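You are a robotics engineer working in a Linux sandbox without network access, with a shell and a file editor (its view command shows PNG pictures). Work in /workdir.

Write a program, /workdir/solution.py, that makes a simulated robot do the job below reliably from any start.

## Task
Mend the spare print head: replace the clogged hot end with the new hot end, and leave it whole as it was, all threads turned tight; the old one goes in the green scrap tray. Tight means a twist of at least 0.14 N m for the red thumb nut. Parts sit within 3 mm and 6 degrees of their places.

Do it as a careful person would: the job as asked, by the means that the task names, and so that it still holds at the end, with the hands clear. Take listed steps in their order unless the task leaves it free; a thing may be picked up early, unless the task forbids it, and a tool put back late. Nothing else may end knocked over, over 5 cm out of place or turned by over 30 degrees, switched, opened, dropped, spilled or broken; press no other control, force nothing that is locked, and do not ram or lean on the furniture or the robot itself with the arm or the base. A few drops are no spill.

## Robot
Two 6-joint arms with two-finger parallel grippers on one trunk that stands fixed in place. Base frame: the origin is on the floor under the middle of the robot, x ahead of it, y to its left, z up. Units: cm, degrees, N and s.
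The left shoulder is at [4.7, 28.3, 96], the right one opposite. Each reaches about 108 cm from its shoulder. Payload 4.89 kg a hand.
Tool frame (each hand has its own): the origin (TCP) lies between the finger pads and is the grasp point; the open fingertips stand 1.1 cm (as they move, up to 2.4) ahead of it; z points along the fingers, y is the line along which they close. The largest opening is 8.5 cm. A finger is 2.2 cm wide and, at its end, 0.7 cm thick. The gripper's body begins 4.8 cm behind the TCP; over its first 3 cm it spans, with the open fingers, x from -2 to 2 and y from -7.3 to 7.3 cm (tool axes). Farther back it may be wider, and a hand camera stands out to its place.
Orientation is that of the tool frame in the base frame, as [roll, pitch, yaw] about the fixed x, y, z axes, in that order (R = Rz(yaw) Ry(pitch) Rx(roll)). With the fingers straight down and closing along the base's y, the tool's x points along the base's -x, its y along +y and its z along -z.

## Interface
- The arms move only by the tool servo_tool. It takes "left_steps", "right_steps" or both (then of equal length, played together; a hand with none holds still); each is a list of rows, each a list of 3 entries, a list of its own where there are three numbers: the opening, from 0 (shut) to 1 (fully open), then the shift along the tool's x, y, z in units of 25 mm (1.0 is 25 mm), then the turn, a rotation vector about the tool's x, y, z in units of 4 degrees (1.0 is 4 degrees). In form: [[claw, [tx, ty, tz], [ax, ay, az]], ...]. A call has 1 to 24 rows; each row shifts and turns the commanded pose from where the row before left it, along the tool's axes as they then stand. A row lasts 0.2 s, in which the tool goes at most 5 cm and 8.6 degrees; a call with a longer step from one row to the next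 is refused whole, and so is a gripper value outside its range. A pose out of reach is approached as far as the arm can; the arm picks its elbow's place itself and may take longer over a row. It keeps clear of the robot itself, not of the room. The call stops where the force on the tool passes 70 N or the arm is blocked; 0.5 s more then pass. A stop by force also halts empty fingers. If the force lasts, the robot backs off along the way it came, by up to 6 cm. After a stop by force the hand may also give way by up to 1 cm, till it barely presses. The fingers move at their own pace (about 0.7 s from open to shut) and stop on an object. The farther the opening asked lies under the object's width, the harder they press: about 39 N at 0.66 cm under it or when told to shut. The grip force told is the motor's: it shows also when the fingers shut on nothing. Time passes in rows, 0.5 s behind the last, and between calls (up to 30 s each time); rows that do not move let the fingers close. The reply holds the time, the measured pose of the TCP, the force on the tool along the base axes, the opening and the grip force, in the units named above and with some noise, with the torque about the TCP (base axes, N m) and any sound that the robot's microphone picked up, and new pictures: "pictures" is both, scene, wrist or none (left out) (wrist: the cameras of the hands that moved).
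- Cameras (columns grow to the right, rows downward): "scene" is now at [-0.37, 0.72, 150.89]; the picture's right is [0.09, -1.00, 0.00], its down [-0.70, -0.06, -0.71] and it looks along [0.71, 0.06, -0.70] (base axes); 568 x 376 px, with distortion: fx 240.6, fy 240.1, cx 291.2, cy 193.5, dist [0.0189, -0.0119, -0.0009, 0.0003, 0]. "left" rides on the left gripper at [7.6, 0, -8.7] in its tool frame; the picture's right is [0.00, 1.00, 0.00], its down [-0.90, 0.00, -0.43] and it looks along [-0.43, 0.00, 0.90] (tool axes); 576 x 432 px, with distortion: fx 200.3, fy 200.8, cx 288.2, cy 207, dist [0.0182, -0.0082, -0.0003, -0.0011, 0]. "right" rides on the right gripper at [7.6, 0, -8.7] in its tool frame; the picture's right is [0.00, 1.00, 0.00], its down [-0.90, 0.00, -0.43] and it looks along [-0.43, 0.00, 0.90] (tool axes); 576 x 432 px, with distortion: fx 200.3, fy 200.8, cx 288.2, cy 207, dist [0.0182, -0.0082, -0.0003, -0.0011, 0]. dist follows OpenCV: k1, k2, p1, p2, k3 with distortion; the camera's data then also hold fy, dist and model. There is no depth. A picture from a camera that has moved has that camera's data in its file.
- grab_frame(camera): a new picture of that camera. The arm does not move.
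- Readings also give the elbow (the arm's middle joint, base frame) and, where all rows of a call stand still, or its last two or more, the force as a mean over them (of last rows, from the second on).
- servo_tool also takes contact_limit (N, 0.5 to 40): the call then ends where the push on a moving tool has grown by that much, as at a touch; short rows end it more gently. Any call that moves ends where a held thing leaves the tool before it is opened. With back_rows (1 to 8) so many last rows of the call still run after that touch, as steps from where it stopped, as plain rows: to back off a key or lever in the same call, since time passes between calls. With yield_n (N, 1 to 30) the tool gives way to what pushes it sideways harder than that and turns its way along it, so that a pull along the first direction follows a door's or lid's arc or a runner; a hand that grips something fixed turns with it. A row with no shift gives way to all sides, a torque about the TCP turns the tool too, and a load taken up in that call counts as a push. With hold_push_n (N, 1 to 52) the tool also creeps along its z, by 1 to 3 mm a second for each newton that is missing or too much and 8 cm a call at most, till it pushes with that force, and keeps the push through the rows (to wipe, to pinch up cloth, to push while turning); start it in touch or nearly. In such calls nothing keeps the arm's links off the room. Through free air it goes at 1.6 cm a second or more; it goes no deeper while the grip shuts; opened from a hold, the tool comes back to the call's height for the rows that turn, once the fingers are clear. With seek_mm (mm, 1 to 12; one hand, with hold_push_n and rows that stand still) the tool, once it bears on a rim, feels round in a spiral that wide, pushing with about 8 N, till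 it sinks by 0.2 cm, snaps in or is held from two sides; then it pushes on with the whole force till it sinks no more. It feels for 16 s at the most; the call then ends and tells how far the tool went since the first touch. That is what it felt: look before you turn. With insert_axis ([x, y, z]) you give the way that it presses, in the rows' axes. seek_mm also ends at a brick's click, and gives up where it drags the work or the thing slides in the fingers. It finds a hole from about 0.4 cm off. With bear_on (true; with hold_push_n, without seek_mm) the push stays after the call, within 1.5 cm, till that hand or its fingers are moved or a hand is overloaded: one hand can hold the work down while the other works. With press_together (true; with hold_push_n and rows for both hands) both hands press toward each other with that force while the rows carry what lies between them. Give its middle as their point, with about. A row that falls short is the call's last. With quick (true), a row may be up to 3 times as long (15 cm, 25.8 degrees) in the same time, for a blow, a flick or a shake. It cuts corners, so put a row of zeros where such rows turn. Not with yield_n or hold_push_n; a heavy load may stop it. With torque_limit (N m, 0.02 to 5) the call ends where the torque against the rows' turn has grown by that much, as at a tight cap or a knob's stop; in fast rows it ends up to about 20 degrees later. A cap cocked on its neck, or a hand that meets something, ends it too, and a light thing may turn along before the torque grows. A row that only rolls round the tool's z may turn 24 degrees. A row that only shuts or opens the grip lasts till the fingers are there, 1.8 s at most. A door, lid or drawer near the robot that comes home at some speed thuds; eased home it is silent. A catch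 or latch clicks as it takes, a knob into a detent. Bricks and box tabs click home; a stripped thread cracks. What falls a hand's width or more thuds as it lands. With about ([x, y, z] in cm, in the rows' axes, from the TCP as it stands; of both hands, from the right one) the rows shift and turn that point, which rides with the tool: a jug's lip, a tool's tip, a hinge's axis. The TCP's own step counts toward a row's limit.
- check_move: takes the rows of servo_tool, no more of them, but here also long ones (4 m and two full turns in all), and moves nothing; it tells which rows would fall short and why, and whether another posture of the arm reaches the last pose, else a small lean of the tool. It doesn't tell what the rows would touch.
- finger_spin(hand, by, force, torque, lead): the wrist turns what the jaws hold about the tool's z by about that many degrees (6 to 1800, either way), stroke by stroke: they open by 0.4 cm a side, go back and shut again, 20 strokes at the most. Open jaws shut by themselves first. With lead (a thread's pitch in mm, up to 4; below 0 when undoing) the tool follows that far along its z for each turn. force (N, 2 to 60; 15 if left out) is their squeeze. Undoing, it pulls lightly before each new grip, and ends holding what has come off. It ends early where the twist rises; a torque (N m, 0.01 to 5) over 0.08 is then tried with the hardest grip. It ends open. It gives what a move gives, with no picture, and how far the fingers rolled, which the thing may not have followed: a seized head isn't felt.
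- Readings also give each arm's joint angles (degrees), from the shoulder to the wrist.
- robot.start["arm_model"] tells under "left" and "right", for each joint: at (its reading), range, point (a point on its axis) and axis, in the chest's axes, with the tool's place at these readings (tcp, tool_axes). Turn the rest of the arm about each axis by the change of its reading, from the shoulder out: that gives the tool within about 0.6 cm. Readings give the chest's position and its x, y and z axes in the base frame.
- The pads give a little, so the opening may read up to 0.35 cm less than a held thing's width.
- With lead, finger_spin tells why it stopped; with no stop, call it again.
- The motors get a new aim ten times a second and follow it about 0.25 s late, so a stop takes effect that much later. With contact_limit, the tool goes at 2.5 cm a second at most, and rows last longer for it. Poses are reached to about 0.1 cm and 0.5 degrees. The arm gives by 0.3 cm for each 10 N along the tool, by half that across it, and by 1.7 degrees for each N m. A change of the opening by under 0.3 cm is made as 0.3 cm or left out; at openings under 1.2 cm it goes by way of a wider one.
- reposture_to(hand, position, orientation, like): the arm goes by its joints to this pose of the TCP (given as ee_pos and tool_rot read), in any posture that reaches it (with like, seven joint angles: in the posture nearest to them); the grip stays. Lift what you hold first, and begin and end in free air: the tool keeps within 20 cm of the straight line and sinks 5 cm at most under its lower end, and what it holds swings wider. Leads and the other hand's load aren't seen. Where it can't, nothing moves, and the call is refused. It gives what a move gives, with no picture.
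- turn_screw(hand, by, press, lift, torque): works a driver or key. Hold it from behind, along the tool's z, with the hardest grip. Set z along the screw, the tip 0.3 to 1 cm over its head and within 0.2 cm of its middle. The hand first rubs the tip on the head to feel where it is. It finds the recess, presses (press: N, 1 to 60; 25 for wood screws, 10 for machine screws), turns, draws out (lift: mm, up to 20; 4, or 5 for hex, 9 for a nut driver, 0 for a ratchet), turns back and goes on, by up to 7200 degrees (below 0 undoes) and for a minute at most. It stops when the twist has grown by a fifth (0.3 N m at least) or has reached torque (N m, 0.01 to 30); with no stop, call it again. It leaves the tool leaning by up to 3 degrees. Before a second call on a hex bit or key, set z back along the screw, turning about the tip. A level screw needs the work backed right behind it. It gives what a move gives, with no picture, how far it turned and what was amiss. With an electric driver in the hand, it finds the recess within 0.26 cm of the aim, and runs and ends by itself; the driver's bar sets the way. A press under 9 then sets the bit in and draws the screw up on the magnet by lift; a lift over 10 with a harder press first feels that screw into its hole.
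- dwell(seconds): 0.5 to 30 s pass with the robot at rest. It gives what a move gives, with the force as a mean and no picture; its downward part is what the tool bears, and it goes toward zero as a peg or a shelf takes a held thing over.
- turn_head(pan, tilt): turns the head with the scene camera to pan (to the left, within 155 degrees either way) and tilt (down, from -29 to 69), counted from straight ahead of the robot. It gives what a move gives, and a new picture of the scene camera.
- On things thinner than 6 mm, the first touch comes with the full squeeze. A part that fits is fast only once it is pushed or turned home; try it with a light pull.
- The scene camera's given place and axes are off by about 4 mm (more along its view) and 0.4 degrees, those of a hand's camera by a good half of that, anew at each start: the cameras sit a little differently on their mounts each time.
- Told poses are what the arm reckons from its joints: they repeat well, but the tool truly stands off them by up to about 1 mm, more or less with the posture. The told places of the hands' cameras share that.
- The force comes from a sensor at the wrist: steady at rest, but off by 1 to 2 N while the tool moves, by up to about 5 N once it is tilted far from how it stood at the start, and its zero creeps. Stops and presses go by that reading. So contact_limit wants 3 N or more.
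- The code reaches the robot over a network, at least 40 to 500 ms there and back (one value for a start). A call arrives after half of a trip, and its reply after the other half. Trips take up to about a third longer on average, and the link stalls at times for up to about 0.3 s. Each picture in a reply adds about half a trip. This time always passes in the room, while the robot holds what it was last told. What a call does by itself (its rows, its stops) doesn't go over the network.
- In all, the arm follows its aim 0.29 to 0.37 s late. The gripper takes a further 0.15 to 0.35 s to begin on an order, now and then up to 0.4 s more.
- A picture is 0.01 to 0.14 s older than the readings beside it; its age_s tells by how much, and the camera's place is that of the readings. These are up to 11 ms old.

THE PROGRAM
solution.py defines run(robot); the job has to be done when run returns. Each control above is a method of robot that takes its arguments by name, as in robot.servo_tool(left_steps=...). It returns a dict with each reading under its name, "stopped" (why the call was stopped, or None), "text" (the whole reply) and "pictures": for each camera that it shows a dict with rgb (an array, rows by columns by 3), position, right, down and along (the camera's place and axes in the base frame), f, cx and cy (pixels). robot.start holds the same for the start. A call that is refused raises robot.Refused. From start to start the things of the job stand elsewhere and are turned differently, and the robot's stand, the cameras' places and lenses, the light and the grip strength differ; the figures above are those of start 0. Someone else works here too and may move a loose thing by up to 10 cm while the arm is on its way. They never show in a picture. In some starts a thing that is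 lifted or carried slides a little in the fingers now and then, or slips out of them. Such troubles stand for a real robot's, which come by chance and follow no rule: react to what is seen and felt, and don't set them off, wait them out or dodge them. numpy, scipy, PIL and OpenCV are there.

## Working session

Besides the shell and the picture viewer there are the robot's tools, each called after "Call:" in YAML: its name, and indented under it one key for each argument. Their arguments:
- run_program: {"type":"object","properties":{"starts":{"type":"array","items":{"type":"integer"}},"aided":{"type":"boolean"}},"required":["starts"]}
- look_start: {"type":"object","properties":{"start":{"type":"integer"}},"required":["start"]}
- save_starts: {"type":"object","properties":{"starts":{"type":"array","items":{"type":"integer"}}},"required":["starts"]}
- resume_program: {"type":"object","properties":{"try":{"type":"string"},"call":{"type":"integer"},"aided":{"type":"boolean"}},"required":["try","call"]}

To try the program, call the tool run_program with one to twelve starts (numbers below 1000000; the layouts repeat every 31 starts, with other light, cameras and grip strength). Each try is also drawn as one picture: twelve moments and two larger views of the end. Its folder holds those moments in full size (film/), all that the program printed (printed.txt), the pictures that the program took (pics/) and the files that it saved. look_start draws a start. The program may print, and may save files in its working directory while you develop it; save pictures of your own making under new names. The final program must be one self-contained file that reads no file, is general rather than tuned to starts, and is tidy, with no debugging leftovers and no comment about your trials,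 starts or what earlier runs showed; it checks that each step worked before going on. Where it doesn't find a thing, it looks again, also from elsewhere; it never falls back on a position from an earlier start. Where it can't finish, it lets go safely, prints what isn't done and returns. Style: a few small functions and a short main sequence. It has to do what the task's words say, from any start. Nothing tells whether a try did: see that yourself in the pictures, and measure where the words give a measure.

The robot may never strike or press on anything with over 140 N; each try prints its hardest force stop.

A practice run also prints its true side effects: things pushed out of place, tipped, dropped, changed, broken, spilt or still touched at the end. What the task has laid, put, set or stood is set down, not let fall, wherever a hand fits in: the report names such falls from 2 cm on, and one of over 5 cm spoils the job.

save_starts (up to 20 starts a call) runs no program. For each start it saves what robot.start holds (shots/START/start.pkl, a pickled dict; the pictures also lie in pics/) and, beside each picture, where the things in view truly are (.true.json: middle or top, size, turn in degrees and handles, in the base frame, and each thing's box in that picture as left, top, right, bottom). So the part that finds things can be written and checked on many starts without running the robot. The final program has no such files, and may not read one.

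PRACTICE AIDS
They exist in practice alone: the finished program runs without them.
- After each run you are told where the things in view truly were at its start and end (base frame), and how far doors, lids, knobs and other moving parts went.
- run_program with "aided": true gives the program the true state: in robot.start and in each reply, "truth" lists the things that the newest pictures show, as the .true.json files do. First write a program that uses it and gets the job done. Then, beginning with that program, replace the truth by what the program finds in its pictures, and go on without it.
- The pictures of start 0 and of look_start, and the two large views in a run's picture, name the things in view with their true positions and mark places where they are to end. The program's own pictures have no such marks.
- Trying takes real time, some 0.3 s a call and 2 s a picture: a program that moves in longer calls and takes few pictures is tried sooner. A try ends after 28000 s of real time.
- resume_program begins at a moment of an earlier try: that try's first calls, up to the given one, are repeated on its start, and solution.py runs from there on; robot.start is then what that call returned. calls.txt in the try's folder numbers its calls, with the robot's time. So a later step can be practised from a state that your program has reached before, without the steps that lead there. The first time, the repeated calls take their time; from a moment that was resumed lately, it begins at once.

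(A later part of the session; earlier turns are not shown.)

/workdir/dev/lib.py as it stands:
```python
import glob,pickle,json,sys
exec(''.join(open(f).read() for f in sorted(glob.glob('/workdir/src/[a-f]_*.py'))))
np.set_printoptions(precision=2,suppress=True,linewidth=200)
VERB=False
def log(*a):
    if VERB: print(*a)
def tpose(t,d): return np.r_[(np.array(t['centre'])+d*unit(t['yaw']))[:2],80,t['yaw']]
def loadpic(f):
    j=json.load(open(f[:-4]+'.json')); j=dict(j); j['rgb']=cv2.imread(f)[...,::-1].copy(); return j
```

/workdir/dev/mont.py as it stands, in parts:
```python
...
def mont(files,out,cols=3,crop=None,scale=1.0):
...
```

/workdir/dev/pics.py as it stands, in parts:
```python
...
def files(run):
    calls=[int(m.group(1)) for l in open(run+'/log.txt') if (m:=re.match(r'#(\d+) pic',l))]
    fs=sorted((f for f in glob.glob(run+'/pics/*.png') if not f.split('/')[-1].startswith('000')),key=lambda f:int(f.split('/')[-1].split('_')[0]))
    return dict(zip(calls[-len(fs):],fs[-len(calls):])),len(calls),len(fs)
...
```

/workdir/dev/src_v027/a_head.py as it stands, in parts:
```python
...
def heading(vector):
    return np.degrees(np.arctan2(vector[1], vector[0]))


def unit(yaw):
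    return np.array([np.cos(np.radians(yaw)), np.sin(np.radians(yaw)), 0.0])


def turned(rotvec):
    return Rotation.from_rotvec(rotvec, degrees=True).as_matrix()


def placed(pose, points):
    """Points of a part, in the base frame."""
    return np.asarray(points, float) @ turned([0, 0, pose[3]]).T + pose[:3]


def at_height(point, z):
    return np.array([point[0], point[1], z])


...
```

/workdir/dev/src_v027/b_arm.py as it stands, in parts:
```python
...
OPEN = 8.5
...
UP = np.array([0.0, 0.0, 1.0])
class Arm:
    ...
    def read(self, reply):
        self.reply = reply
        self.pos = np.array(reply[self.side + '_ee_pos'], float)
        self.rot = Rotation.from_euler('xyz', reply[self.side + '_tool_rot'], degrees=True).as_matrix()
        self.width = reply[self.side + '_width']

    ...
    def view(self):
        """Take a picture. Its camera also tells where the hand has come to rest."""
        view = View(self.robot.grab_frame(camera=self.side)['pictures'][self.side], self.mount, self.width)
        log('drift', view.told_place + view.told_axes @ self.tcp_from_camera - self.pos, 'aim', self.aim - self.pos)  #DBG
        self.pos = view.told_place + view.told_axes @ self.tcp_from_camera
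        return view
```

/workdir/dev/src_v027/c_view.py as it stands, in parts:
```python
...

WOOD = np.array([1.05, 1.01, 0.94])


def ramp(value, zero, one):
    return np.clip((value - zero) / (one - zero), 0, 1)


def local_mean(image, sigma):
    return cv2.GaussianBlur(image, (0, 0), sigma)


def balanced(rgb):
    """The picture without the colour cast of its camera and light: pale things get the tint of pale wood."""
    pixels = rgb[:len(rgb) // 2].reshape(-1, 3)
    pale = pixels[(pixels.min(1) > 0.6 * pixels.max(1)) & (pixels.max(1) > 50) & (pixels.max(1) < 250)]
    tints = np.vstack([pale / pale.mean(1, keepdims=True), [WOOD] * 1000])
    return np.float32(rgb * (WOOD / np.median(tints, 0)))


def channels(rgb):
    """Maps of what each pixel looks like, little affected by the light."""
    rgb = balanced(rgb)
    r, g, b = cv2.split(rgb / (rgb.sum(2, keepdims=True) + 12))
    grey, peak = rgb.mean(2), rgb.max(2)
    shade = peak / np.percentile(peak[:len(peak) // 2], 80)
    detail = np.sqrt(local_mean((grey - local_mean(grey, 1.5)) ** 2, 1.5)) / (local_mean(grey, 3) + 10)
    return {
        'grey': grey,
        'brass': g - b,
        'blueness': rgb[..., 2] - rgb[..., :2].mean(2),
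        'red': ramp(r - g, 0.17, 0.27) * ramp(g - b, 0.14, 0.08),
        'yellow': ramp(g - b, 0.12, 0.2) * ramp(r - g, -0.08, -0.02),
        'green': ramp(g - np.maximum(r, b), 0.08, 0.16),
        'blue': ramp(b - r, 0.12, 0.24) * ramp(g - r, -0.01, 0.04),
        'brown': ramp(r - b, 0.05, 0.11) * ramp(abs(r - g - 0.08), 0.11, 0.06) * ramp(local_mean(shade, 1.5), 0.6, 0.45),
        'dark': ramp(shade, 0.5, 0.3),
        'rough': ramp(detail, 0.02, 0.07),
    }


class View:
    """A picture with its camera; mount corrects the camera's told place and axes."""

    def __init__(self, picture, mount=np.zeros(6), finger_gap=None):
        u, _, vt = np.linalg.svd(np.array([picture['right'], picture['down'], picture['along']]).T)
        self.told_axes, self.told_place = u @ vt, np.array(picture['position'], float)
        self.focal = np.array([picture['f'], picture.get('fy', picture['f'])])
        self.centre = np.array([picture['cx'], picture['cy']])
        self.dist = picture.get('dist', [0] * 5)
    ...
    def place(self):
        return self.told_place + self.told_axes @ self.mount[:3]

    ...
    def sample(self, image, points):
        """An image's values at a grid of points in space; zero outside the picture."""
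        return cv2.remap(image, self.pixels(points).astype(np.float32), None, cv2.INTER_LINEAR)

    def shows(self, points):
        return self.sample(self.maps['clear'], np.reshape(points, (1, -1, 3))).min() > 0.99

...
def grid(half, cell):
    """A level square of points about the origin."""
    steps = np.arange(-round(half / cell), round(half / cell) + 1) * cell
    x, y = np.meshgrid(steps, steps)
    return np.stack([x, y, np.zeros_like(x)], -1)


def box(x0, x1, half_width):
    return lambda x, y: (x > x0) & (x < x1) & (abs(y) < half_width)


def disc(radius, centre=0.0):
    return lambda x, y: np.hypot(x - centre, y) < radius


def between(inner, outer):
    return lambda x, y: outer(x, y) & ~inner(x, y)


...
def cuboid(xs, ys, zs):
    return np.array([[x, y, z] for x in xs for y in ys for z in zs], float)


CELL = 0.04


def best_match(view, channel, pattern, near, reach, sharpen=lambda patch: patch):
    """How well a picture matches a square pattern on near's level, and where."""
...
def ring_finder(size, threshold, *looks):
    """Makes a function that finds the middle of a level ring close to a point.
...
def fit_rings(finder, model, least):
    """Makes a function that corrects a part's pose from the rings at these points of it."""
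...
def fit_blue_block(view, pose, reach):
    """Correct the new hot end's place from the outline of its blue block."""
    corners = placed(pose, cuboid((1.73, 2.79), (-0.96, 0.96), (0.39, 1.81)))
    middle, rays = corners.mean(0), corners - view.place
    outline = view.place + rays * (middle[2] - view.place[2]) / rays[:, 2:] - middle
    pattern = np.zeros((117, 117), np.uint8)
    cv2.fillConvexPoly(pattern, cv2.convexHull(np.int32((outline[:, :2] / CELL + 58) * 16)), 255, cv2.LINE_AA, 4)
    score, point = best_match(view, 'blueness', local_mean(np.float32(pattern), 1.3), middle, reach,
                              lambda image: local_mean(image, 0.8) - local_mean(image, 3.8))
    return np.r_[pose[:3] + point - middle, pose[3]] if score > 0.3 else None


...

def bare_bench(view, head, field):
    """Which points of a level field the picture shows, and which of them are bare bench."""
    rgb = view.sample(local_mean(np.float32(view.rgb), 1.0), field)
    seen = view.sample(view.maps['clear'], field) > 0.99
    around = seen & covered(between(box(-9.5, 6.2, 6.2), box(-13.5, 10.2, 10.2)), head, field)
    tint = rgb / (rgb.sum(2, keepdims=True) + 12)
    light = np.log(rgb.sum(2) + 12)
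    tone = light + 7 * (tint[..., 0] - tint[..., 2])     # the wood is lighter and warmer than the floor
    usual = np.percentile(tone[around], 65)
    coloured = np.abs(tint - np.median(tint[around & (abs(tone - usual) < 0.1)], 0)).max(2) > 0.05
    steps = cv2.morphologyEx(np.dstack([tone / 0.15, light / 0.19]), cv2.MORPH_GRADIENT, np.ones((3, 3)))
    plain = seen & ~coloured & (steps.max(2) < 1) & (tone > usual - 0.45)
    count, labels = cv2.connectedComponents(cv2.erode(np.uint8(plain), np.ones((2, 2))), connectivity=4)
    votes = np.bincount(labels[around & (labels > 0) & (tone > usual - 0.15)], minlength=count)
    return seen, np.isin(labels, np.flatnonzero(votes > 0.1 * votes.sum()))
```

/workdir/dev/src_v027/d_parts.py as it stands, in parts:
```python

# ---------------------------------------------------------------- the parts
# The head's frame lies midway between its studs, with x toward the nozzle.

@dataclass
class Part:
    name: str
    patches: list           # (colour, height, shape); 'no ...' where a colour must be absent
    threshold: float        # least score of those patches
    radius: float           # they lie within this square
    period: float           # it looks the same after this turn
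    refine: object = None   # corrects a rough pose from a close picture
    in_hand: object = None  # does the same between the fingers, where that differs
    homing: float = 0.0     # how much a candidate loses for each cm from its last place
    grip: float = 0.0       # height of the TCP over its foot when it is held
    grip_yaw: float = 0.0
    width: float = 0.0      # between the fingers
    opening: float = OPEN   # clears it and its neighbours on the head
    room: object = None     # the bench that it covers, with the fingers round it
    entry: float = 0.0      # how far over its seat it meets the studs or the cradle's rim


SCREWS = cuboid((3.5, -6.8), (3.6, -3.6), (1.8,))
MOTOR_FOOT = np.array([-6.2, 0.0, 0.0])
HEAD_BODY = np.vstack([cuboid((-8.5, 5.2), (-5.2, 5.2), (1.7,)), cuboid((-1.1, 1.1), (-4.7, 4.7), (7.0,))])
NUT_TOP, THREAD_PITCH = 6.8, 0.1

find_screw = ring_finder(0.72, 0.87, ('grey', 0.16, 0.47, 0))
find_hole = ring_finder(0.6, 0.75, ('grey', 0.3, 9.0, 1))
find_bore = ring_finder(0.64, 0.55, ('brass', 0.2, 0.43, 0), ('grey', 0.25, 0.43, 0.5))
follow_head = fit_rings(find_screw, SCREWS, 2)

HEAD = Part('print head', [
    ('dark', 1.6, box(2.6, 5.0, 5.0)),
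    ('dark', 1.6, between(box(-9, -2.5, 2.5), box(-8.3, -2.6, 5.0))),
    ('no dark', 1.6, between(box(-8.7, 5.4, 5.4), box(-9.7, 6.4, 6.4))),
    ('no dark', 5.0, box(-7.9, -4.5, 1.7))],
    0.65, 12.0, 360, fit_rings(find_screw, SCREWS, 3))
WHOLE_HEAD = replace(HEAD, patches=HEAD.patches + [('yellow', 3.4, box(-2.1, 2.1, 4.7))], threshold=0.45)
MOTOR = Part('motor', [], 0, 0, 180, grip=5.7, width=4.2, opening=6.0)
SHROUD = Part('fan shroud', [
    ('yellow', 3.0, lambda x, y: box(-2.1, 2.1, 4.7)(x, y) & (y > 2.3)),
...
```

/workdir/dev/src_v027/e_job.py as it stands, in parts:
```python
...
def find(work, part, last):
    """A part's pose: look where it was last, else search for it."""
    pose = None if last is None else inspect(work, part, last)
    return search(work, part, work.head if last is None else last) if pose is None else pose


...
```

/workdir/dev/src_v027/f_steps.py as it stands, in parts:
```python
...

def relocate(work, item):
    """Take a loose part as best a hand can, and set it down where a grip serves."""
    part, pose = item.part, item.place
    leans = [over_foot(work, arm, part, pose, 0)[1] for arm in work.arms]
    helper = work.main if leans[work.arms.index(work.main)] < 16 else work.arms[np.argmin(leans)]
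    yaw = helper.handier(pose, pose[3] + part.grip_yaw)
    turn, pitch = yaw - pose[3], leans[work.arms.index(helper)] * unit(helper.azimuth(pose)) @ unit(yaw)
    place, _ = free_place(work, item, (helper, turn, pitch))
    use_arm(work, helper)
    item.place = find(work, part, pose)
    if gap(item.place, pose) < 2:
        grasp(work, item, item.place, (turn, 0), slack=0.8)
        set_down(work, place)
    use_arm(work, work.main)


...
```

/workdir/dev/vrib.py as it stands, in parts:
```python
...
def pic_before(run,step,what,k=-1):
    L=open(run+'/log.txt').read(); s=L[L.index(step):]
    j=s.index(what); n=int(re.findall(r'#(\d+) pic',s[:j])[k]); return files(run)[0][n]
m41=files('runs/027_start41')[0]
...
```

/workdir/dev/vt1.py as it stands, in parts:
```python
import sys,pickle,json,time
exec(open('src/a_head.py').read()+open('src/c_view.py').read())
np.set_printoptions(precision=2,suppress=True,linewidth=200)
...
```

View /tmp/m.png

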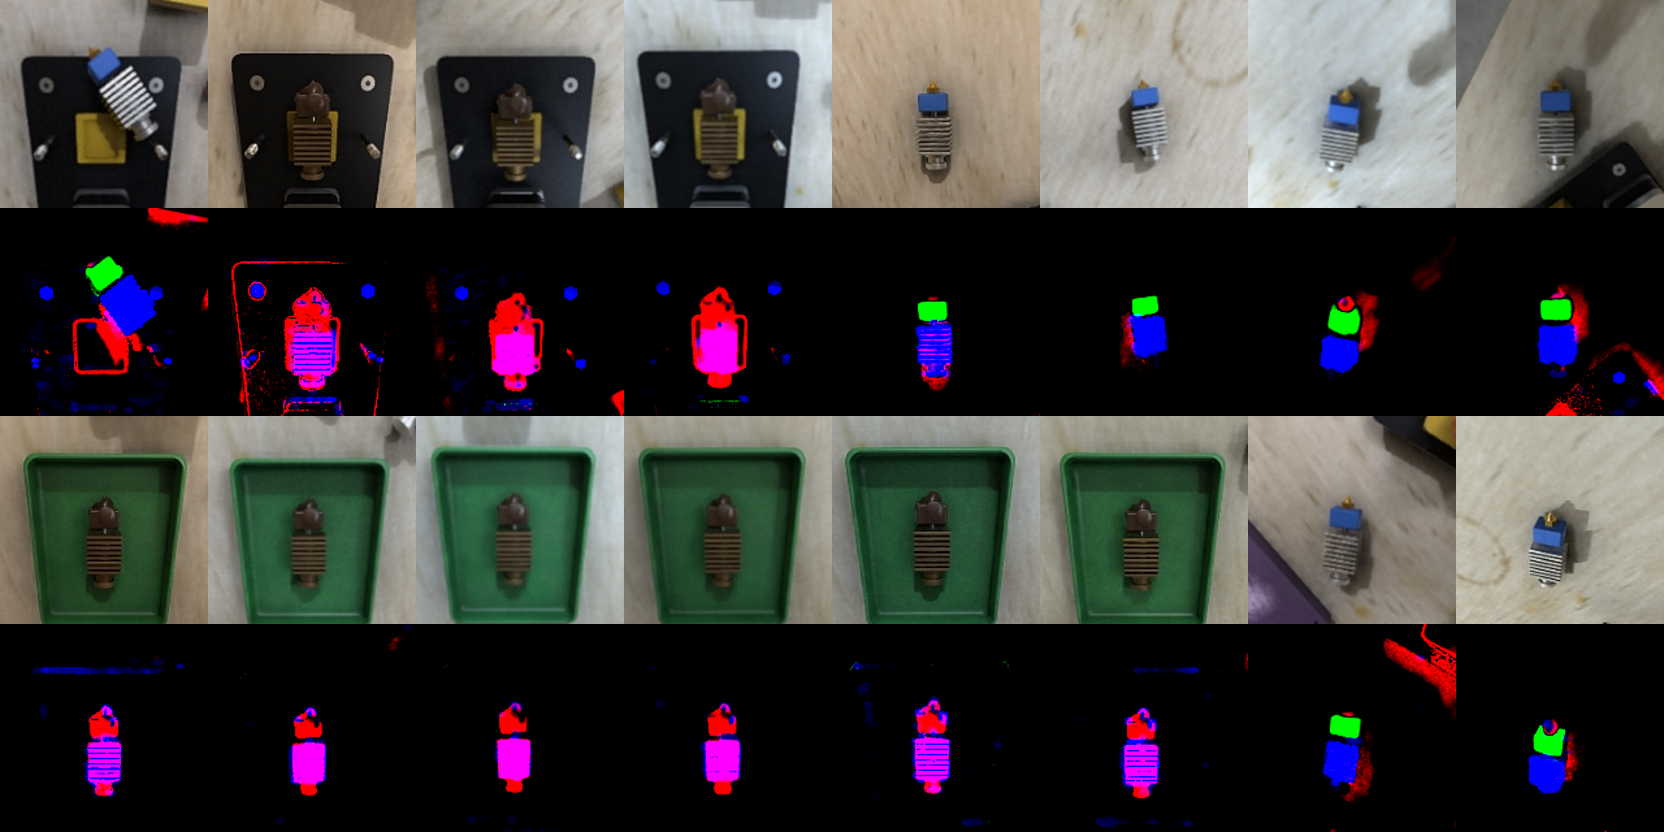

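```bash
cd /workdir && python - <<'EOF'
s=open('src/c_view.py').read()
s=s.replace("""    detail = np.sqrt(""","""    closed, opened = (cv2.morphologyEx(grey, way, SPOT) for way in (cv2.MORPH_CLOSE, cv2.MORPH_OPEN))
    detail = np.sqrt(""")
s=s.replace("""        'rough': ramp(detail, 0.02, 0.07),
""","""        'rough': ramp(detail, 0.02, 0.07),
        'ribbed': ramp(cv2.morphologyEx((closed - opened) / (closed + 25), cv2.MORPH_OPEN, SPOT), 0.05, 0.18),
""")
s=s.replace("WOOD = np.array([1.05, 1.01, 0.94])\n","WOOD = np.array([1.05, 1.01, 0.94])\nSPOT = cv2.getStructuringElement(cv2.MORPH_ELLIPSE, (5, 5))\n")
open('src/c_view.py','w').write(s)
EOF
cat > dev/fit.py <<'EOF'
def prism(radius, zs):
    return np.array([radius * unit(yaw) + UP * z for yaw in range(0, 360, 36) for z in zs])

@dataclass
class Shape:
    colours: tuple
    solids: list
    middle: tuple
    size: float

HEAT_SINK = cuboid((-1.3, 1.3), (-1.2, 1.2), (0, 2.2))
BLOCK = cuboid((1.73, 2.79), (-0.96, 0.96), (0.39, 1.81))
COLLAR = cuboid((-2.5, -1.3), (-0.6, 0.6), (0.5, 1.7))
SH = {
 'shroud': Shape(('yellow',), [((1,), cuboid((-2.1, 2.1), (2.6, 4.7), (0, 3))), ((1,), cuboid((-2.1, 2.1), (-2.6, -4.7), (0, 3))),
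    ((1,), cuboid((-2.1, 2.1), (-2.6, 2.6), (2.5, 3))), ((0,), cuboid((-2, 2), (-2, 2), (3, 4)))], (0, 0, 2), 7.0),
 'nut': Shape(('red',), [((1,), prism(1.13, (0, 2.2))), ((0,), prism(0.43, (2.2,))), ((0,), prism(0.43, (0,)))], (0, 0, 1.1), 2.8),
 'new': Shape(('blue', 'ribbed'), [((1, 0), BLOCK), ((0, 1), HEAT_SINK)], (0.6, 0, 1.1), 4.2),
 'old': Shape(('brown', 'ribbed'), [((1, 0), BLOCK), ((1, 1), HEAT_SINK), ((1, 0), COLLAR)], (0.6, 0, 1.1), 4.2),
}

def drawing(view, shape, middle, axes, field):
    """What a picture, laid on a level field, would show of a shape's colours."""
    image = np.zeros((len(field) * 3, len(field) * 3, len(shape.colours)), np.uint8)
    scale = 3 / (field[0, 1, 0] - field[0, 0, 0])
    solids = [(paint, (corners - shape.middle) @ axes.T + middle - view.place) for paint, corners in shape.solids]
    for paint, rays in sorted(solids, key=lambda solid: -np.linalg.norm(solid[1].mean(0))):
        flat = view.place + rays * (field[0, 0, 2] - view.place[2]) / rays[:, 2:] - field[0, 0]
        cv2.fillConvexPoly(image, cv2.convexHull(np.int32((flat[:, :2] * scale + 1) * 16)), [255 * p for p in paint], cv2.LINE_8, 4)
    return np.atleast_3d(cv2.resize(image, field.shape[:2], interpolation=cv2.INTER_AREA)) / np.float32(255)

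FACES = [turned(r) for r in ([0,0,0],[90,0,0],[180,0,0],[-90,0,0],[0,90,0],[0,-90,0])]
def hull_middle(views, colour, near, half):
    space = np.vstack([grid(half, 0.25) + at_height(near, z) for z in np.arange(80, 88, 0.25)])
    hull = np.prod([v.sample(v.maps[colour] * v.maps['clear'], space) for v in views], 0)
    return (space * hull[..., None]).sum((0, 1)) / (hull.sum() + 1e-9), hull.sum() / 64

def fit_shape(views, shape, near, keep=6):
    spot, volume = hull_middle(views, shape.colours[0], near, shape.size)
    anchor = np.mean([c.mean(0) for paint, c in shape.solids if paint[0]], 0) - shape.middle
    field = grid(shape.size + np.linalg.norm(anchor), (shape.size + np.linalg.norm(anchor)) / 24) + spot
    clear = [v.sample(v.maps['clear'], field)[..., None] for v in views]
    seen = [np.dstack([v.sample(local_mean(v.maps[c], 0.8), field) for c in shape.colours]) for v in views]
    def misfit(values, axes):
        axes = turned(values[3:] * 25) @ axes
        return np.concatenate([(local_mean(np.float32((drawing(v, shape, values[:3] + spot, axes, field) - s) * c), 1.0)).ravel() for v, s, c in zip(views, seen, clear)])
    starts = [turned([0, 0, yaw]) @ face for face in FACES for yaw in range(0, 360, 20)]
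    starts = [(np.r_[-axes @ anchor, 0, 0, 0], axes) for axes in starts]
    costs = np.array([np.sum(misfit(*s) ** 2) for s in starts]).reshape(6, -1)
    fits = []
    for f in range(6):
        x, axes = starts[f * 18 + costs[f].argmin()]
        for step in (0.3, 0.3, 0.2, 0.2, 0.15, 0.1, 0.1, 0.1):
            r = misfit(x, axes)
            J = np.array([misfit(x + step * e, axes) - misfit(x - step * e, axes) for e in np.eye(6)]) / (2 * step)
            x = x - np.linalg.solve(J @ J.T + 0.5 * np.eye(6), J @ r)
        fits.append((np.sum(misfit(x, axes) ** 2), x[:3] + spot, turned(x[3:] * 25) @ axes))
    cost, middle, axes = min(fits, key=lambda f: f[0])
    D = [drawing(v, shape, middle, axes, field) for v in views]
    near_ = [np.atleast_3d(cv2.dilate(d.max(2), np.ones((7, 7)))) * c for d, c in zip(D, clear)]
    iou = (sum((np.minimum(d, s) * n).sum((0, 1)) for d, s, n in zip(D, seen, near_)) / (1e-6 + sum((np.maximum(d, s) * n).sum((0, 1)) for d, s, n in zip(D, seen, near_))))
    return iou, middle, axes, [round(float(f[0]), 1) for f in fits], (field, D, seen)
EOF
cat > dev/vfit.py <<'EOF'
exec(open('dev/lib.py').read()); exec(open('dev/fit.py').read())
sys.path.insert(0,'dev'); from pics import files; from mont import mont
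import time,re
def show(views,res):
    field,D,seen=res[-1]; out=[]
    for v,d,s in zip(views,D,seen):
        big=cv2.resize(np.float32(field),None,fx=5,fy=5,interpolation=cv2.INTER_LINEAR)
        im=v.sample(v.rgb[...,::-1].copy(),big).copy()
        for k in range(d.shape[2]):
            cs,_=cv2.findContours(np.uint8(cv2.resize(d[...,k],None,fx=5,fy=5)>0.5),cv2.RETR_LIST,cv2.CHAIN_APPROX_NONE); cv2.drawContours(im,cs,-1,[(0,255,0),(255,0,255)][k],1)
        out.append(im)
    return out
if __name__=='__main__':
    ims=[]
    for run,name,near,lo in (('027_start41','new',[83.4,-7.3,83],213),('027_start37','shroud',[85.4,-11.8,84],226),('027_start43','shroud',[101.9,-25,82],242),('027_start41','nut',[78.4,-12.6,81],213),('027_start41','old',[69,11,81.5],180)):
        m=files('runs/'+run)[0]; near=np.array(near,float)
        vs=[View(loadpic(f),finger_gap=8.5) for n,f in m.items() if n>=lo][:40]
        vs=[v for v in vs if v.shows(near+grid(SH[name].size*0.6,1))]
        vs.sort(key=lambda v:np.linalg.norm(v.place-near)); sel=[]
        for v in vs:
            if all(np.linalg.norm(v.place-w.place)>7 for w in sel) and len(sel)<3: sel.append(v)
        t=time.time(); r=fit_shape(sel,SH[name],near)
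        print(run,name,[round(np.linalg.norm(v.place-near)) for v in sel],'iou',r[0],r[1],'tilt',round(np.degrees(np.arccos(r[2][2,2]))),'yaw',round(heading(r[2][:,0])),r[3],round(time.time()-t,1))
        ims+=show(sel,r)
    mont(ims,'/tmp/m.png',6)
EOF
python dev/vfit.py
```

```text
027_start41 new [17, 32, 32] iou [0.68 0.69] [83.62 -7.4  83.58] tilt 95 yaw 0 [46.9, 40.9, 46.9, 40.9, 106.1, 56.2] 0.3
027_start37 shroud [16, 31, 32] iou [0.78] [ 83.08 -11.68  79.74] tilt 101 yaw -16 [271.9, 181.8, 390.8, 181.8, 613.1, 613.1] 0.3
027_start43 shroud [19, 42, 45] iou [0.55] [102.12 -24.59  80.05] tilt 131 yaw 133 [550.9, 784.2, 289.9, 784.2, 338.3, 338.3] 0.4
027_start41 nut [21, 34, 35] iou [0.58] [ 78.38 -12.69  80.59] tilt 6 yaw 111 [166.0, 293.9, 166.0, 293.9, 289.8, 289.8] 0.3
027_start41 old [19, 33, 34] iou [0. 0.] [-2.75 -0.34 -3.83] tilt 87 yaw 15 [517.5, 515.3, 517.5, 515.3, 510.5, 402.8] 0.4
```

View /tmp/m.png

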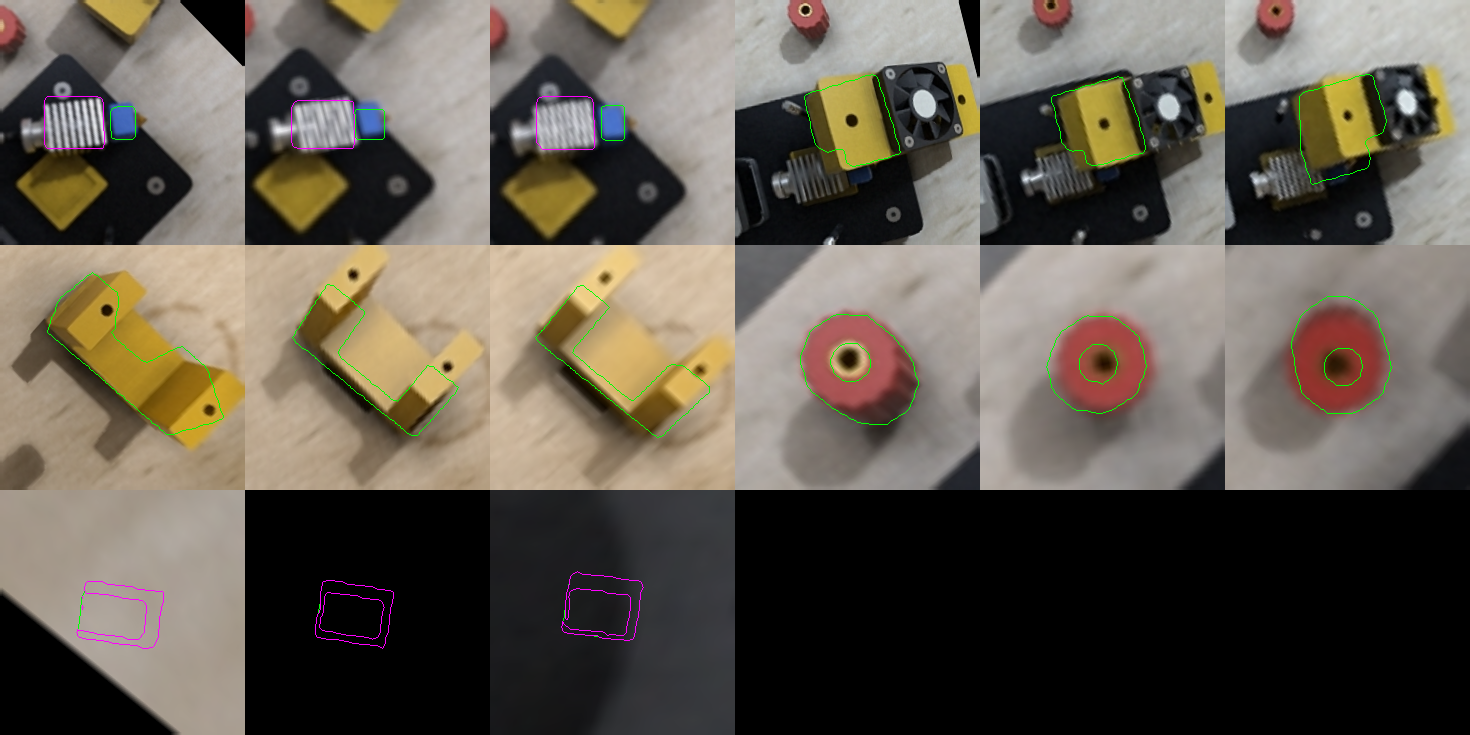

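```bash
cd /workdir && cat > dev/vcol.py <<'EOF'
exec(open('dev/lib.py').read())
sys.path.insert(0,'dev'); from pics import files; from mont import mont
import re
def feats(v,p):
    rgb=balanced(v.rgb); x=v.sample(rgb,np.reshape(p,(1,-1,3)))[0].mean(0); t=x/(x.sum()+12); return np.r_[t[0]-t[1],t[1]-t[2],x.max()/np.percentile(rgb.max(2)[:216],80)]
Y=[];R=[];W=[];B=[];O=[]
for run in sorted(glob.glob('runs/027_*')+glob.glob('runs/024_*')):
    L=open(run+'/log.txt').read(); m=files(run)[0]
    i=L.find('STEP take_off'); j=L.find('STEP take_off',i+10)
    h=re.findall(r'inspect print head \[(.*?)\]',L[i:j])
    if not h: continue
    head=np.array(h[0].split(),float)
    e=re.findall(r'inspect new hot end \[(.*?)\]',L[:i]); e=np.array(e[-1].split(),float)
    ns=[int(n) for n in re.findall(r'#(\d+) pic',L[i:j])][:6]
    for n in ns:
        v=View(loadpic(m[n]),finger_gap=8.5)
        for s in (1,-1):
            for dx in (1.7,-1.7):
                p=placed(head,[dx,4.2*s,4.6])
                if v.shows(p) and np.dot(v.place-p,placed(head,[dx,0,0])-head[:3])>0: Y.append(np.r_[feats(v,p),int(run.split('start')[1])])
            p=placed(head,[[0.75,3.6*s,6.8],[-0.75,3.6*s,6.8],[0,3.6*s+0.75,6.8]])
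            if v.shows(p): R.append(np.r_[feats(v,p),int(run.split('start')[1])])
        p=placed(e,[2.26,0,1.8])
        if v.shows(p) and 'relocate' not in L: B.append(np.r_[feats(v,p),int(run.split('start')[1])])
        for q in ([-3,-8,0],[7,0,0],[-3,8,0]):
            p=placed(head,q)
            if v.shows(p): W.append(np.r_[feats(v,p),int(run.split('start')[1])])
for k,a in dict(Y=Y,R=R,B=B,W=W).items():
    a=np.array(a); print(k,len(a)); print(np.round(np.percentile(a[:,:3],[0,1,5,20,50,80,95,99,100],axis=0).T,3).tolist())
m=files('runs/027_start43')[0]
for n in list(m)[list(m).index(245):][:8]:
    v=View(loadpic(m[n]),finger_gap=8.5); p=np.array([101.9,-25,81.5])
    if v.shows(p): print(n,np.round(feats(v,p),3).tolist(),np.round(feats(v,p+[5,5,-1.5]),3).tolist())
EOF
python dev/vcol.py
```

```text
Y 208
[[0.029, 0.052, 0.065, 0.072, 0.082, 0.093, 0.112, 0.121, 0.125], [0.051, 0.121, 0.186, 0.222, 0.248, 0.275, 0.287, 0.294, 0.301], [0.328, 0.358, 0.425, 0.632, 0.823, 0.922, 0.973, 1.004, 1.034]]
R 244
[[0.142, 0.164, 0.216, 0.274, 0.336, 0.378, 0.41, 0.42, 0.427], [0.011, 0.022, 0.025, 0.031, 0.043, 0.077, 0.104, 0.127, 0.139], [0.555, 0.562, 0.618, 0.688, 0.767, 0.85, 0.913, 0.96, 0.978]]
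B 88
[[-0.143, -0.141, -0.135, -0.127, -0.107, -0.089, -0.059, -0.042, -0.033], [-0.263, -0.261, -0.258, -0.241, -0.213, -0.186, -0.132, -0.089, -0.07], [0.214, 0.58, 0.738, 0.838, 0.926, 1.016, 1.1, 1.27, 1.309]]
W 366
[[0.007, 0.007, 0.009, 0.012, 0.016, 0.02, 0.024, 0.027, 0.028], [0.012, 0.015, 0.017, 0.022, 0.027, 0.033, 0.04, 0.045, 0.053], [0.453, 0.576, 0.628, 0.806, 0.945, 1.013, 1.1, 1.2, 1.258]]
245 [0.06800000369548798, 0.23800000548362732, 0.9639999866485596] [0.017999999225139618, 0.02500000037252903, 0.8550000190734863]
249 [0.05299999937415123, 0.1679999977350235, 1.0740000009536743] [0.014000000432133675, 0.02800000086426735, 0.9459999799728394]
251 [0.0729999989271164, 0.27300000190734863, 0.8190000057220459] [0.07599999755620956, 0.28999999165534973, 0.949999988079071]
253 [0.04699999839067459, 0.12300000339746475, 1.409000039100647] [0.02800000086426735, 0.0430000014603138, 1.093999981880188]
255 [0.03200000151991844, 0.09300000220537186, 1.1610000133514404] [0.01899999938905239, 0.032999999821186066, 0.8629999756813049]
```

```bash
cd /workdir && python - <<'EOF'
import re
# ---------------- c_view
s=open('src/c_view.py').read()
a=s.index("def channels(rgb):"); b=s.index("class View:")
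s=s[:a]+'''def channels(rgb):
    """Maps of what each pixel looks like, little affected by the light."""
    rgb = balanced(rgb)
    r, g, b = cv2.split(rgb / (rgb.sum(2, keepdims=True) + 12))
    grey, peak = rgb.mean(2), rgb.max(2)
    shade = peak / np.percentile(peak[:len(peak) // 2], 80)
    closed, opened = (cv2.morphologyEx(grey, way, SPOT) for way in (cv2.MORPH_CLOSE, cv2.MORPH_OPEN))
    return {
        'grey': grey,
        'brass': g - b,
        'blueness': rgb[..., 2] - rgb[..., :2].mean(2),
        'red': ramp(r - g, 0.11, 0.2) * ramp(g - b, 0.15, 0.09),
        'yellow': ramp(g - b, 0.07, 0.13) * ramp(r - g, -0.08, -0.02) * ramp(r - 2 * g + b, 0.0, -0.04),
        'green': ramp(g - np.maximum(r, b), 0.08, 0.16),
        'blue': ramp(b - r, 0.09, 0.19) * ramp(g - r, -0.01, 0.04),
        'brown': ramp(r - b, 0.05, 0.11) * ramp(abs(r - g - 0.08), 0.11, 0.06) * ramp(local_mean(shade, 1.5), 0.6, 0.45),
        'dark': ramp(shade, 0.5, 0.3),
        'ribbed': ramp(cv2.morphologyEx((closed - opened) / (closed + 25), cv2.MORPH_OPEN, SPOT), 0.05, 0.18),
    }


'''+s[b:]
s=s.replace('''

CELL = 0.04
''','''

def prism(radius, zs):
    return np.array([radius * unit(yaw) + UP * z for yaw in range(18, 360, 36) for z in zs])


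def drawing(view, solids, field):
    """What a picture, laid on a level field, would show of some (paint, corners) solids."""
    image = np.zeros((3 * len(field), 3 * len(field), len(solids[0][0])), np.uint8)
    cell = (field[0, 1, 0] - field[0, 0, 0]) / 3
    for paint, corners in sorted(solids, key=lambda solid: -np.linalg.norm(solid[1].mean(0) - view.place)):
        rays = corners - view.place
        flat = view.place + rays * (field[0, 0, 2] - view.place[2]) / rays[:, 2:] - field[0, 0]
        outline = cv2.convexHull(np.int32((flat[:, :2] / cell + 1) * 16))
        cv2.fillConvexPoly(image, outline, [255 * share for share in paint], shift=4)
    return cv2.resize(image, field.shape[:2], interpolation=cv2.INTER_AREA) / np.float32(255)


CELL = 0.04
''')
a=s.index("    middle, rays = corners.mean(0)"); b=s.index("    return np.r_[pose[:3] + point - middle")
s=s[:a]+'''    middle = corners.mean(0)
    pattern = drawing(view, [((1,), corners)], grid(2.32, CELL) + middle)
    score, point = best_match(view, 'blueness', local_mean(pattern, 1.3), middle, reach,
                              lambda image: local_mean(image, 0.8) - local_mean(image, 3.8))
'''+s[b:]
s=s.replace("corners = placed(pose, cuboid((1.73, 2.79), (-0.96, 0.96), (0.39, 1.81)))","corners = placed(pose, BLOCK)")
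s=s.replace('''def bare_bench(''','''@dataclass
class Lie:
    """Where a loose part is and how it is turned, in all three axes."""
    origin: np.ndarray
    axes: np.ndarray

    @property
    def pose(self):
        return np.r_[self.origin, heading(self.axes[:, 0])]

    def points(self, local):
        return self.origin + np.asarray(local) @ self.axes.T


FACES = [turned(turn) for turn in ([0, 0, 0], [90, 0, 0], [180, 0, 0], [0, 90, 0])]


def patch_in_space(views, part, near):
    """The middle of the space that shows the part's main colour in all pictures."""
    space = np.vstack([grid(part.radius * 0.75, 0.25) + near[:3] + UP * z for z in np.arange(0, 8.5, 0.25)])
    hull = np.prod([view.sample(view.maps[part.colours[0]] * view.maps['clear'], space) for view in views], 0)
    return (space * hull[..., None]).sum((0, 1)) / hull.sum() if hull.sum() > 15 else None


def fit_lie(views, part, near):
    """Fit a part's solids to its colours in pictures from several sides; None if they do not match."""
    spot = patch_in_space(views[1:], part, near)
    if spot is None:
        return None
    anchor = np.mean([corners.mean(0) for paint, corners in part.solids if paint[0]], 0)
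    field = grid(part.radius, part.radius / 26) + spot
    clear = np.array([view.sample(view.maps['clear'], field)[..., None] for view in views])
    seen = clear * [np.dstack([view.sample(view.maps[colour], field) for colour in part.colours]) for view in views]

    def lie_of(values):
        axes = turned(25 * values[3:])
        return Lie(spot + values[:3] - axes @ anchor, axes)

    def drawn(values):
        lie = lie_of(values)
        solids = [(paint, lie.points(corners)) for paint, corners in part.solids]
        return clear * [np.atleast_3d(drawing(view, solids, field)) for view in views]

    def misfit(values):
        sunk = max(near[2] - lie_of(values).points(part.corners)[:, 2].min(), 0)
        return np.r_[local_mean(np.vstack(drawn(values) - seen), 1.0).ravel(), 10 * sunk]

    def settle(values):
        for step in (0.4, 0.3, 0.3, 0.2, 0.2, 0.15, 0.1, 0.1):
            slopes = np.array([misfit(values + nudge) - misfit(values - nudge) for nudge in step * np.eye(6)]) / (2 * step)
            values = values - np.linalg.solve(slopes @ slopes.T + np.eye(6), slopes @ misfit(values))
        return values

    def cost(values):
        return np.sum(misfit(values) ** 2)

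    fits = []
    for face in FACES:
        turns = Rotation.from_matrix([turned([0, 0, yaw]) @ face for yaw in range(0, 360, 20)]).as_rotvec(degrees=True)
        fits += map(settle, sorted((np.r_[0, 0, 0, turn / 25] for turn in turns), key=cost)[:3])
    best = min(fits, key=cost)
    image = drawn(best)
    close = np.array([cv2.dilate(layers.max(2), np.ones((7, 7)))[..., None] for layers in image])
    overlap = (np.minimum(image, seen) * close).sum((0, 1, 2)) / ((np.maximum(image, seen) * close).sum((0, 1, 2)) + 1)
    fit_lie.last = field, image, lie_of(best), overlap, np.array([cost(fit) for fit in fits]).reshape(-1, 3).min(1)  #DBG
    log('fit', part.name, overlap, lie_of(best).points(part.corners.mean(0)), 'up', lie_of(best).axes[:, 2], fit_lie.last[-1])  #DBG
    return lie_of(best) if overlap.min() > 0.45 else None


def bare_bench(''')
open('src/c_view.py','w').write(s)

# ---------------- d_parts
s=open('src/d_parts.py').read()
s='''

# ---------------------------------------------------------------- the parts
# The head's frame lies midway between its studs, with x toward the nozzle.

@dataclass
class Part:
    name: str
    patches: list           # (colour, height, shape); 'no ...' where a colour must be absent
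    threshold: float        # least score of those patches
    radius: float           # they lie within this square
    period: float = 5.0     # they look the same after this turn
    refine: object = None   # corrects a rough pose from a close picture
    homing: float = 0.0     # how much a candidate loses for each cm from its last place


@dataclass
class LoosePart(Part):
    colours: tuple = ()
    solids: list = None     # (its share of each colour, corners)
    holds: list = None      # (point, axis, width) by which it can be picked up however it lies
    grip_yaws: tuple = (0,)     # of the hand that puts it on the head
    tips: float = 0.0       # height of the fingertips over its foot in that grip
    width: float = 0.0      # between the fingers
    opening: float = OPEN   # clears it and its neighbours on the head
    room: object = None     # the bench that it covers, with the fingers round it
    entry: float = 0.0      # how far over its seat it meets the studs or the cradle's rim

    @property
    def corners(self):
        return np.vstack([corners for _, corners in self.solids])


SCREWS = cuboid((3.5, -6.8), (3.6, -3.6), (1.8,))
CRADLE = cuboid((-1.65, 1.65), (-1.65, 1.65), (1.6, 2.15))
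MOTOR = cuboid((-8.3, -4.1), (-2.1, 2.1), (1.7, 5.0))
HEAD_SOLIDS = [cuboid((-8.5, 5.2), (-5.2, 5.2), (0, 1.7)), CRADLE, MOTOR,
               prism(0.3, (0, 6.0)) + [0, 3.6, 0], prism(0.3, (0, 6.0)) - [0, 3.6, 0]]
HEAT_SINK = cuboid((-1.3, 1.3), (-1.2, 1.2), (0, 2.2))
BLOCK = cuboid((1.73, 2.79), (-0.96, 0.96), (0.39, 1.81))
COLLAR = cuboid((-2.5, -1.3), (-0.6, 0.6), (0.5, 1.7))
X, Y, Z = np.eye(3)

find_screw = ring_finder(0.72, 0.87, ('grey', 0.16, 0.47, 0))
find_hole = ring_finder(0.6, 0.55, ('grey', 0.3, 9.0, 1))
find_bore = ring_finder(0.64, 0.55, ('brass', 0.2, 0.43, 0), ('grey', 0.25, 0.43, 0.5))
follow_head = fit_rings(find_screw, SCREWS, 2)

HEAD = Part('print head', [
    ('dark', 1.6, box(2.6, 5.0, 5.0)),
    ('dark', 1.6, between(box(-9, -2.5, 2.5), box(-8.3, -2.6, 5.0))),
    ('no dark', 1.6, between(box(-8.7, 5.4, 5.4), box(-9.7, 6.4, 6.4))),
    ('no dark', 5.0, box(-7.9, -4.5, 1.7))],
    0.65, 12.0, 360, fit_rings(find_screw, SCREWS, 3))
WHOLE_HEAD = replace(HEAD, patches=HEAD.patches + [('yellow', 3.4, box(-2.1, 2.1, 4.7))], threshold=0.45)
TRAY = Part('scrap tray', [
    ('green', 1.5, box(-6, 6, 5)),
    ('no green', 1.5, between(box(-6.5, 6.5, 5.5), box(-8, 8, 7)))],
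    0.75, 10.6, 180)
SHROUD = LoosePart(
    'fan shroud', [('yellow', 2.5, disc(5.0)), ('no yellow', 2.5, between(disc(6.0), disc(7.0)))], 0.4, 7.5,
    refine=fit_rings(find_hole, [np.array([0, 3.6, 3.0])], 1), homing=0.01, colours=('yellow',),
    solids=[((1,), cuboid((-2.1, 2.1), (2.7, 4.7), (0, 3))), ((1,), cuboid((-2.1, 2.1), (-2.7, -4.7), (0, 3))),
            ((1,), cuboid((-2.1, 2.1), (-2.7, 2.7), (2.6, 3))), ((0,), cuboid((-2, 2), (-2, 2), (3, 4)))],
    holds=[((0, 0, 3.3), X, 4.2), ((0, 3.7, 1.5), X, 4.2), ((0, -3.7, 1.5), X, 4.2),
           ((1, 0, 3.3), Z, 1.4), ((-1, 0, 3.3), Z, 1.4), ((0, 3.7, 1.5), Z, 3.0), ((0, -3.7, 1.5), Z, 3.0)],
    grip_yaws=(90, 270), tips=2.96, width=4.0, opening=5.2, room=box(-3.6, 3.6, 4.7), entry=4.4)
NUT = LoosePart(
    'thumb nut', [('red', 1.5, disc(1.1)), ('no red', 1.5, between(disc(2.0), disc(2.8)))], 0.6, 3.0,
    refine=fit_rings(find_bore, [np.array([0, 0, 2.2])], 1), homing=0.02, colours=('red',),
    solids=[((1,), prism(1.13, (0, 2.2))), ((0,), prism(0.43, (2.2,))), ((0,), prism(0.43, (0,)))],
    holds=[((0, 0, 1.1), axis, 2.2) for axis in [Z] + [unit(yaw) for yaw in range(0, 180, 30)]],
    grip_yaws=(90, 270), tips=0.4, width=2.17, opening=3.0, room=box(-2.6, 2.6, 1.4), entry=0.8)
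NEW_END = LoosePart(
    'new hot end', [('blue', 1.5, disc(0.75)), ('no blue', 1.5, between(disc(1.7), disc(2.6)))], 0.65, 5.2,
    refine=fit_blue_block, homing=0.01, colours=('blue', 'ribbed'),
    solids=[((1, 0), BLOCK), ((0, 1), HEAT_SINK)],
    holds=[((x, 0, 1.1), axis, 2.4) for x in (0, 1.6, -1.6) for axis in (Y, Z)],
    tips=0.55, width=2.42, opening=3.2, room=box(-3.7, 3.7, 2.7), entry=0.25)
OLD_END = replace(
    NEW_END, name='clogged hot end', threshold=0.6, refine=None, homing=0.02, colours=('brown', 'ribbed'),
    patches=[('brown', 1.5, disc(1.2)), ('no brown', 1.5, between(disc(3.8), disc(5.0)))],
    solids=[((1, 0), BLOCK), ((1, 1), HEAT_SINK), ((1, 0), COLLAR)])


@dataclass(eq=False)
class Item:
    """A part that is moved: its seat in the head's frame, and its pose when it is off the head."""
    part: LoosePart
    seat: tuple
    place: object = None
    turn: float = 0.0       # while it is held: the hand's yaw less its own,
    pitch: float = 0.0      # the hand's pitch that keeps it level,
    held: Lie = None        # and how it lies in the tool's frame
'''
open('src/d_parts.py','w').write(s)
EOF
cat > dev/vfit.py <<'EOF'
exec(open('dev/lib.py').read())
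sys.path.insert(0,'dev'); from pics import files; from mont import mont
import time,re
def show(views,size=200):
    field,D=fit_lie.last[:2]; out=[]
    for v,d in zip(views,D):
        big=cv2.resize(np.float32(field),(size,size),interpolation=cv2.INTER_LINEAR)
        im=v.sample(v.rgb[...,::-1].copy(),big).copy()
        for k in range(d.shape[2]):
            cs,_=cv2.findContours(np.uint8(cv2.resize(d[...,k],(size,size))>0.5),cv2.RETR_LIST,cv2.CHAIN_APPROX_NONE); cv2.drawContours(im,cs,-1,[(0,255,0),(255,0,255)][k],1)
        out.append(im)
    return out
if __name__=='__main__':
    ims=[]; VERB=True
    for run,part,near,lo in (('027_start41',NEW_END,[85.1,-7.3,80,0],213),('027_start37',SHROUD,[85.4,-11.8,80,0],226),('027_start43',SHROUD,[101.9,-25,80,0],242),('027_start41',NUT,[78.4,-12.6,80,0],213),('027_start41',OLD_END,[69,11,80,0],200)):
        m=files('runs/'+run)[0]; near=np.array(near,float)
        vs=[View(loadpic(f),finger_gap=8.5) for n,f in m.items() if n>=lo][:40]
        vs=[v for v in vs if v.shows(near[:3]+grid(part.radius*0.6,1))]
        vs.sort(key=lambda v:np.linalg.norm(v.place-near[:3])); sel=[]
        for v in vs:
            if all(np.linalg.norm(v.place-w.place)>7 for w in sel) and len(sel)<4: sel.append(v)
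        t=time.time(); r=fit_lie(sel,part,near)
        print(run,[round(np.linalg.norm(v.place-near[:3])) for v in sel],round(time.time()-t,1))
        ims+=show(sel)
    mont(ims,'/tmp/m.png',8)
EOF
python dev/vfit.py
```

```text
fit new hot end [0.71 0.6 ] [84.17 -7.5  82.91] up [-0.02 -0.99  0.13] [188.08 168.62 190.74 332.05]
027_start41 [20, 35, 35, 36] 0.7
fit fan shroud [0.72] [ 86.07 -11.81  84.43] up [ 0.53 -0.13  0.83] [206.5  604.99 616.33 643.13]
027_start37 [20, 35, 36, 40] 0.8
fit fan shroud [0.76] [101.86 -24.77  81.28] up [-0.03 -0.01 -1.  ] [ 661.35 1590.16  266.74  607.27]
027_start43 [21, 40, 44, 47] 0.8
fit thumb nut [0.76] [ 78.43 -12.64  80.91] up [-0.1  -0.05 -0.99] [117.94 238.37 116.73 239.34]
027_start41 [22, 35, 36, 36] 0.7
fit clogged hot end [0.79 0.54] [68.72 11.38 81.65] up [-0.7  -0.72 -0.02] [346.28 288.61 342.43 528.99]
027_start41 [21, 35, 35, 40] 0.8
```

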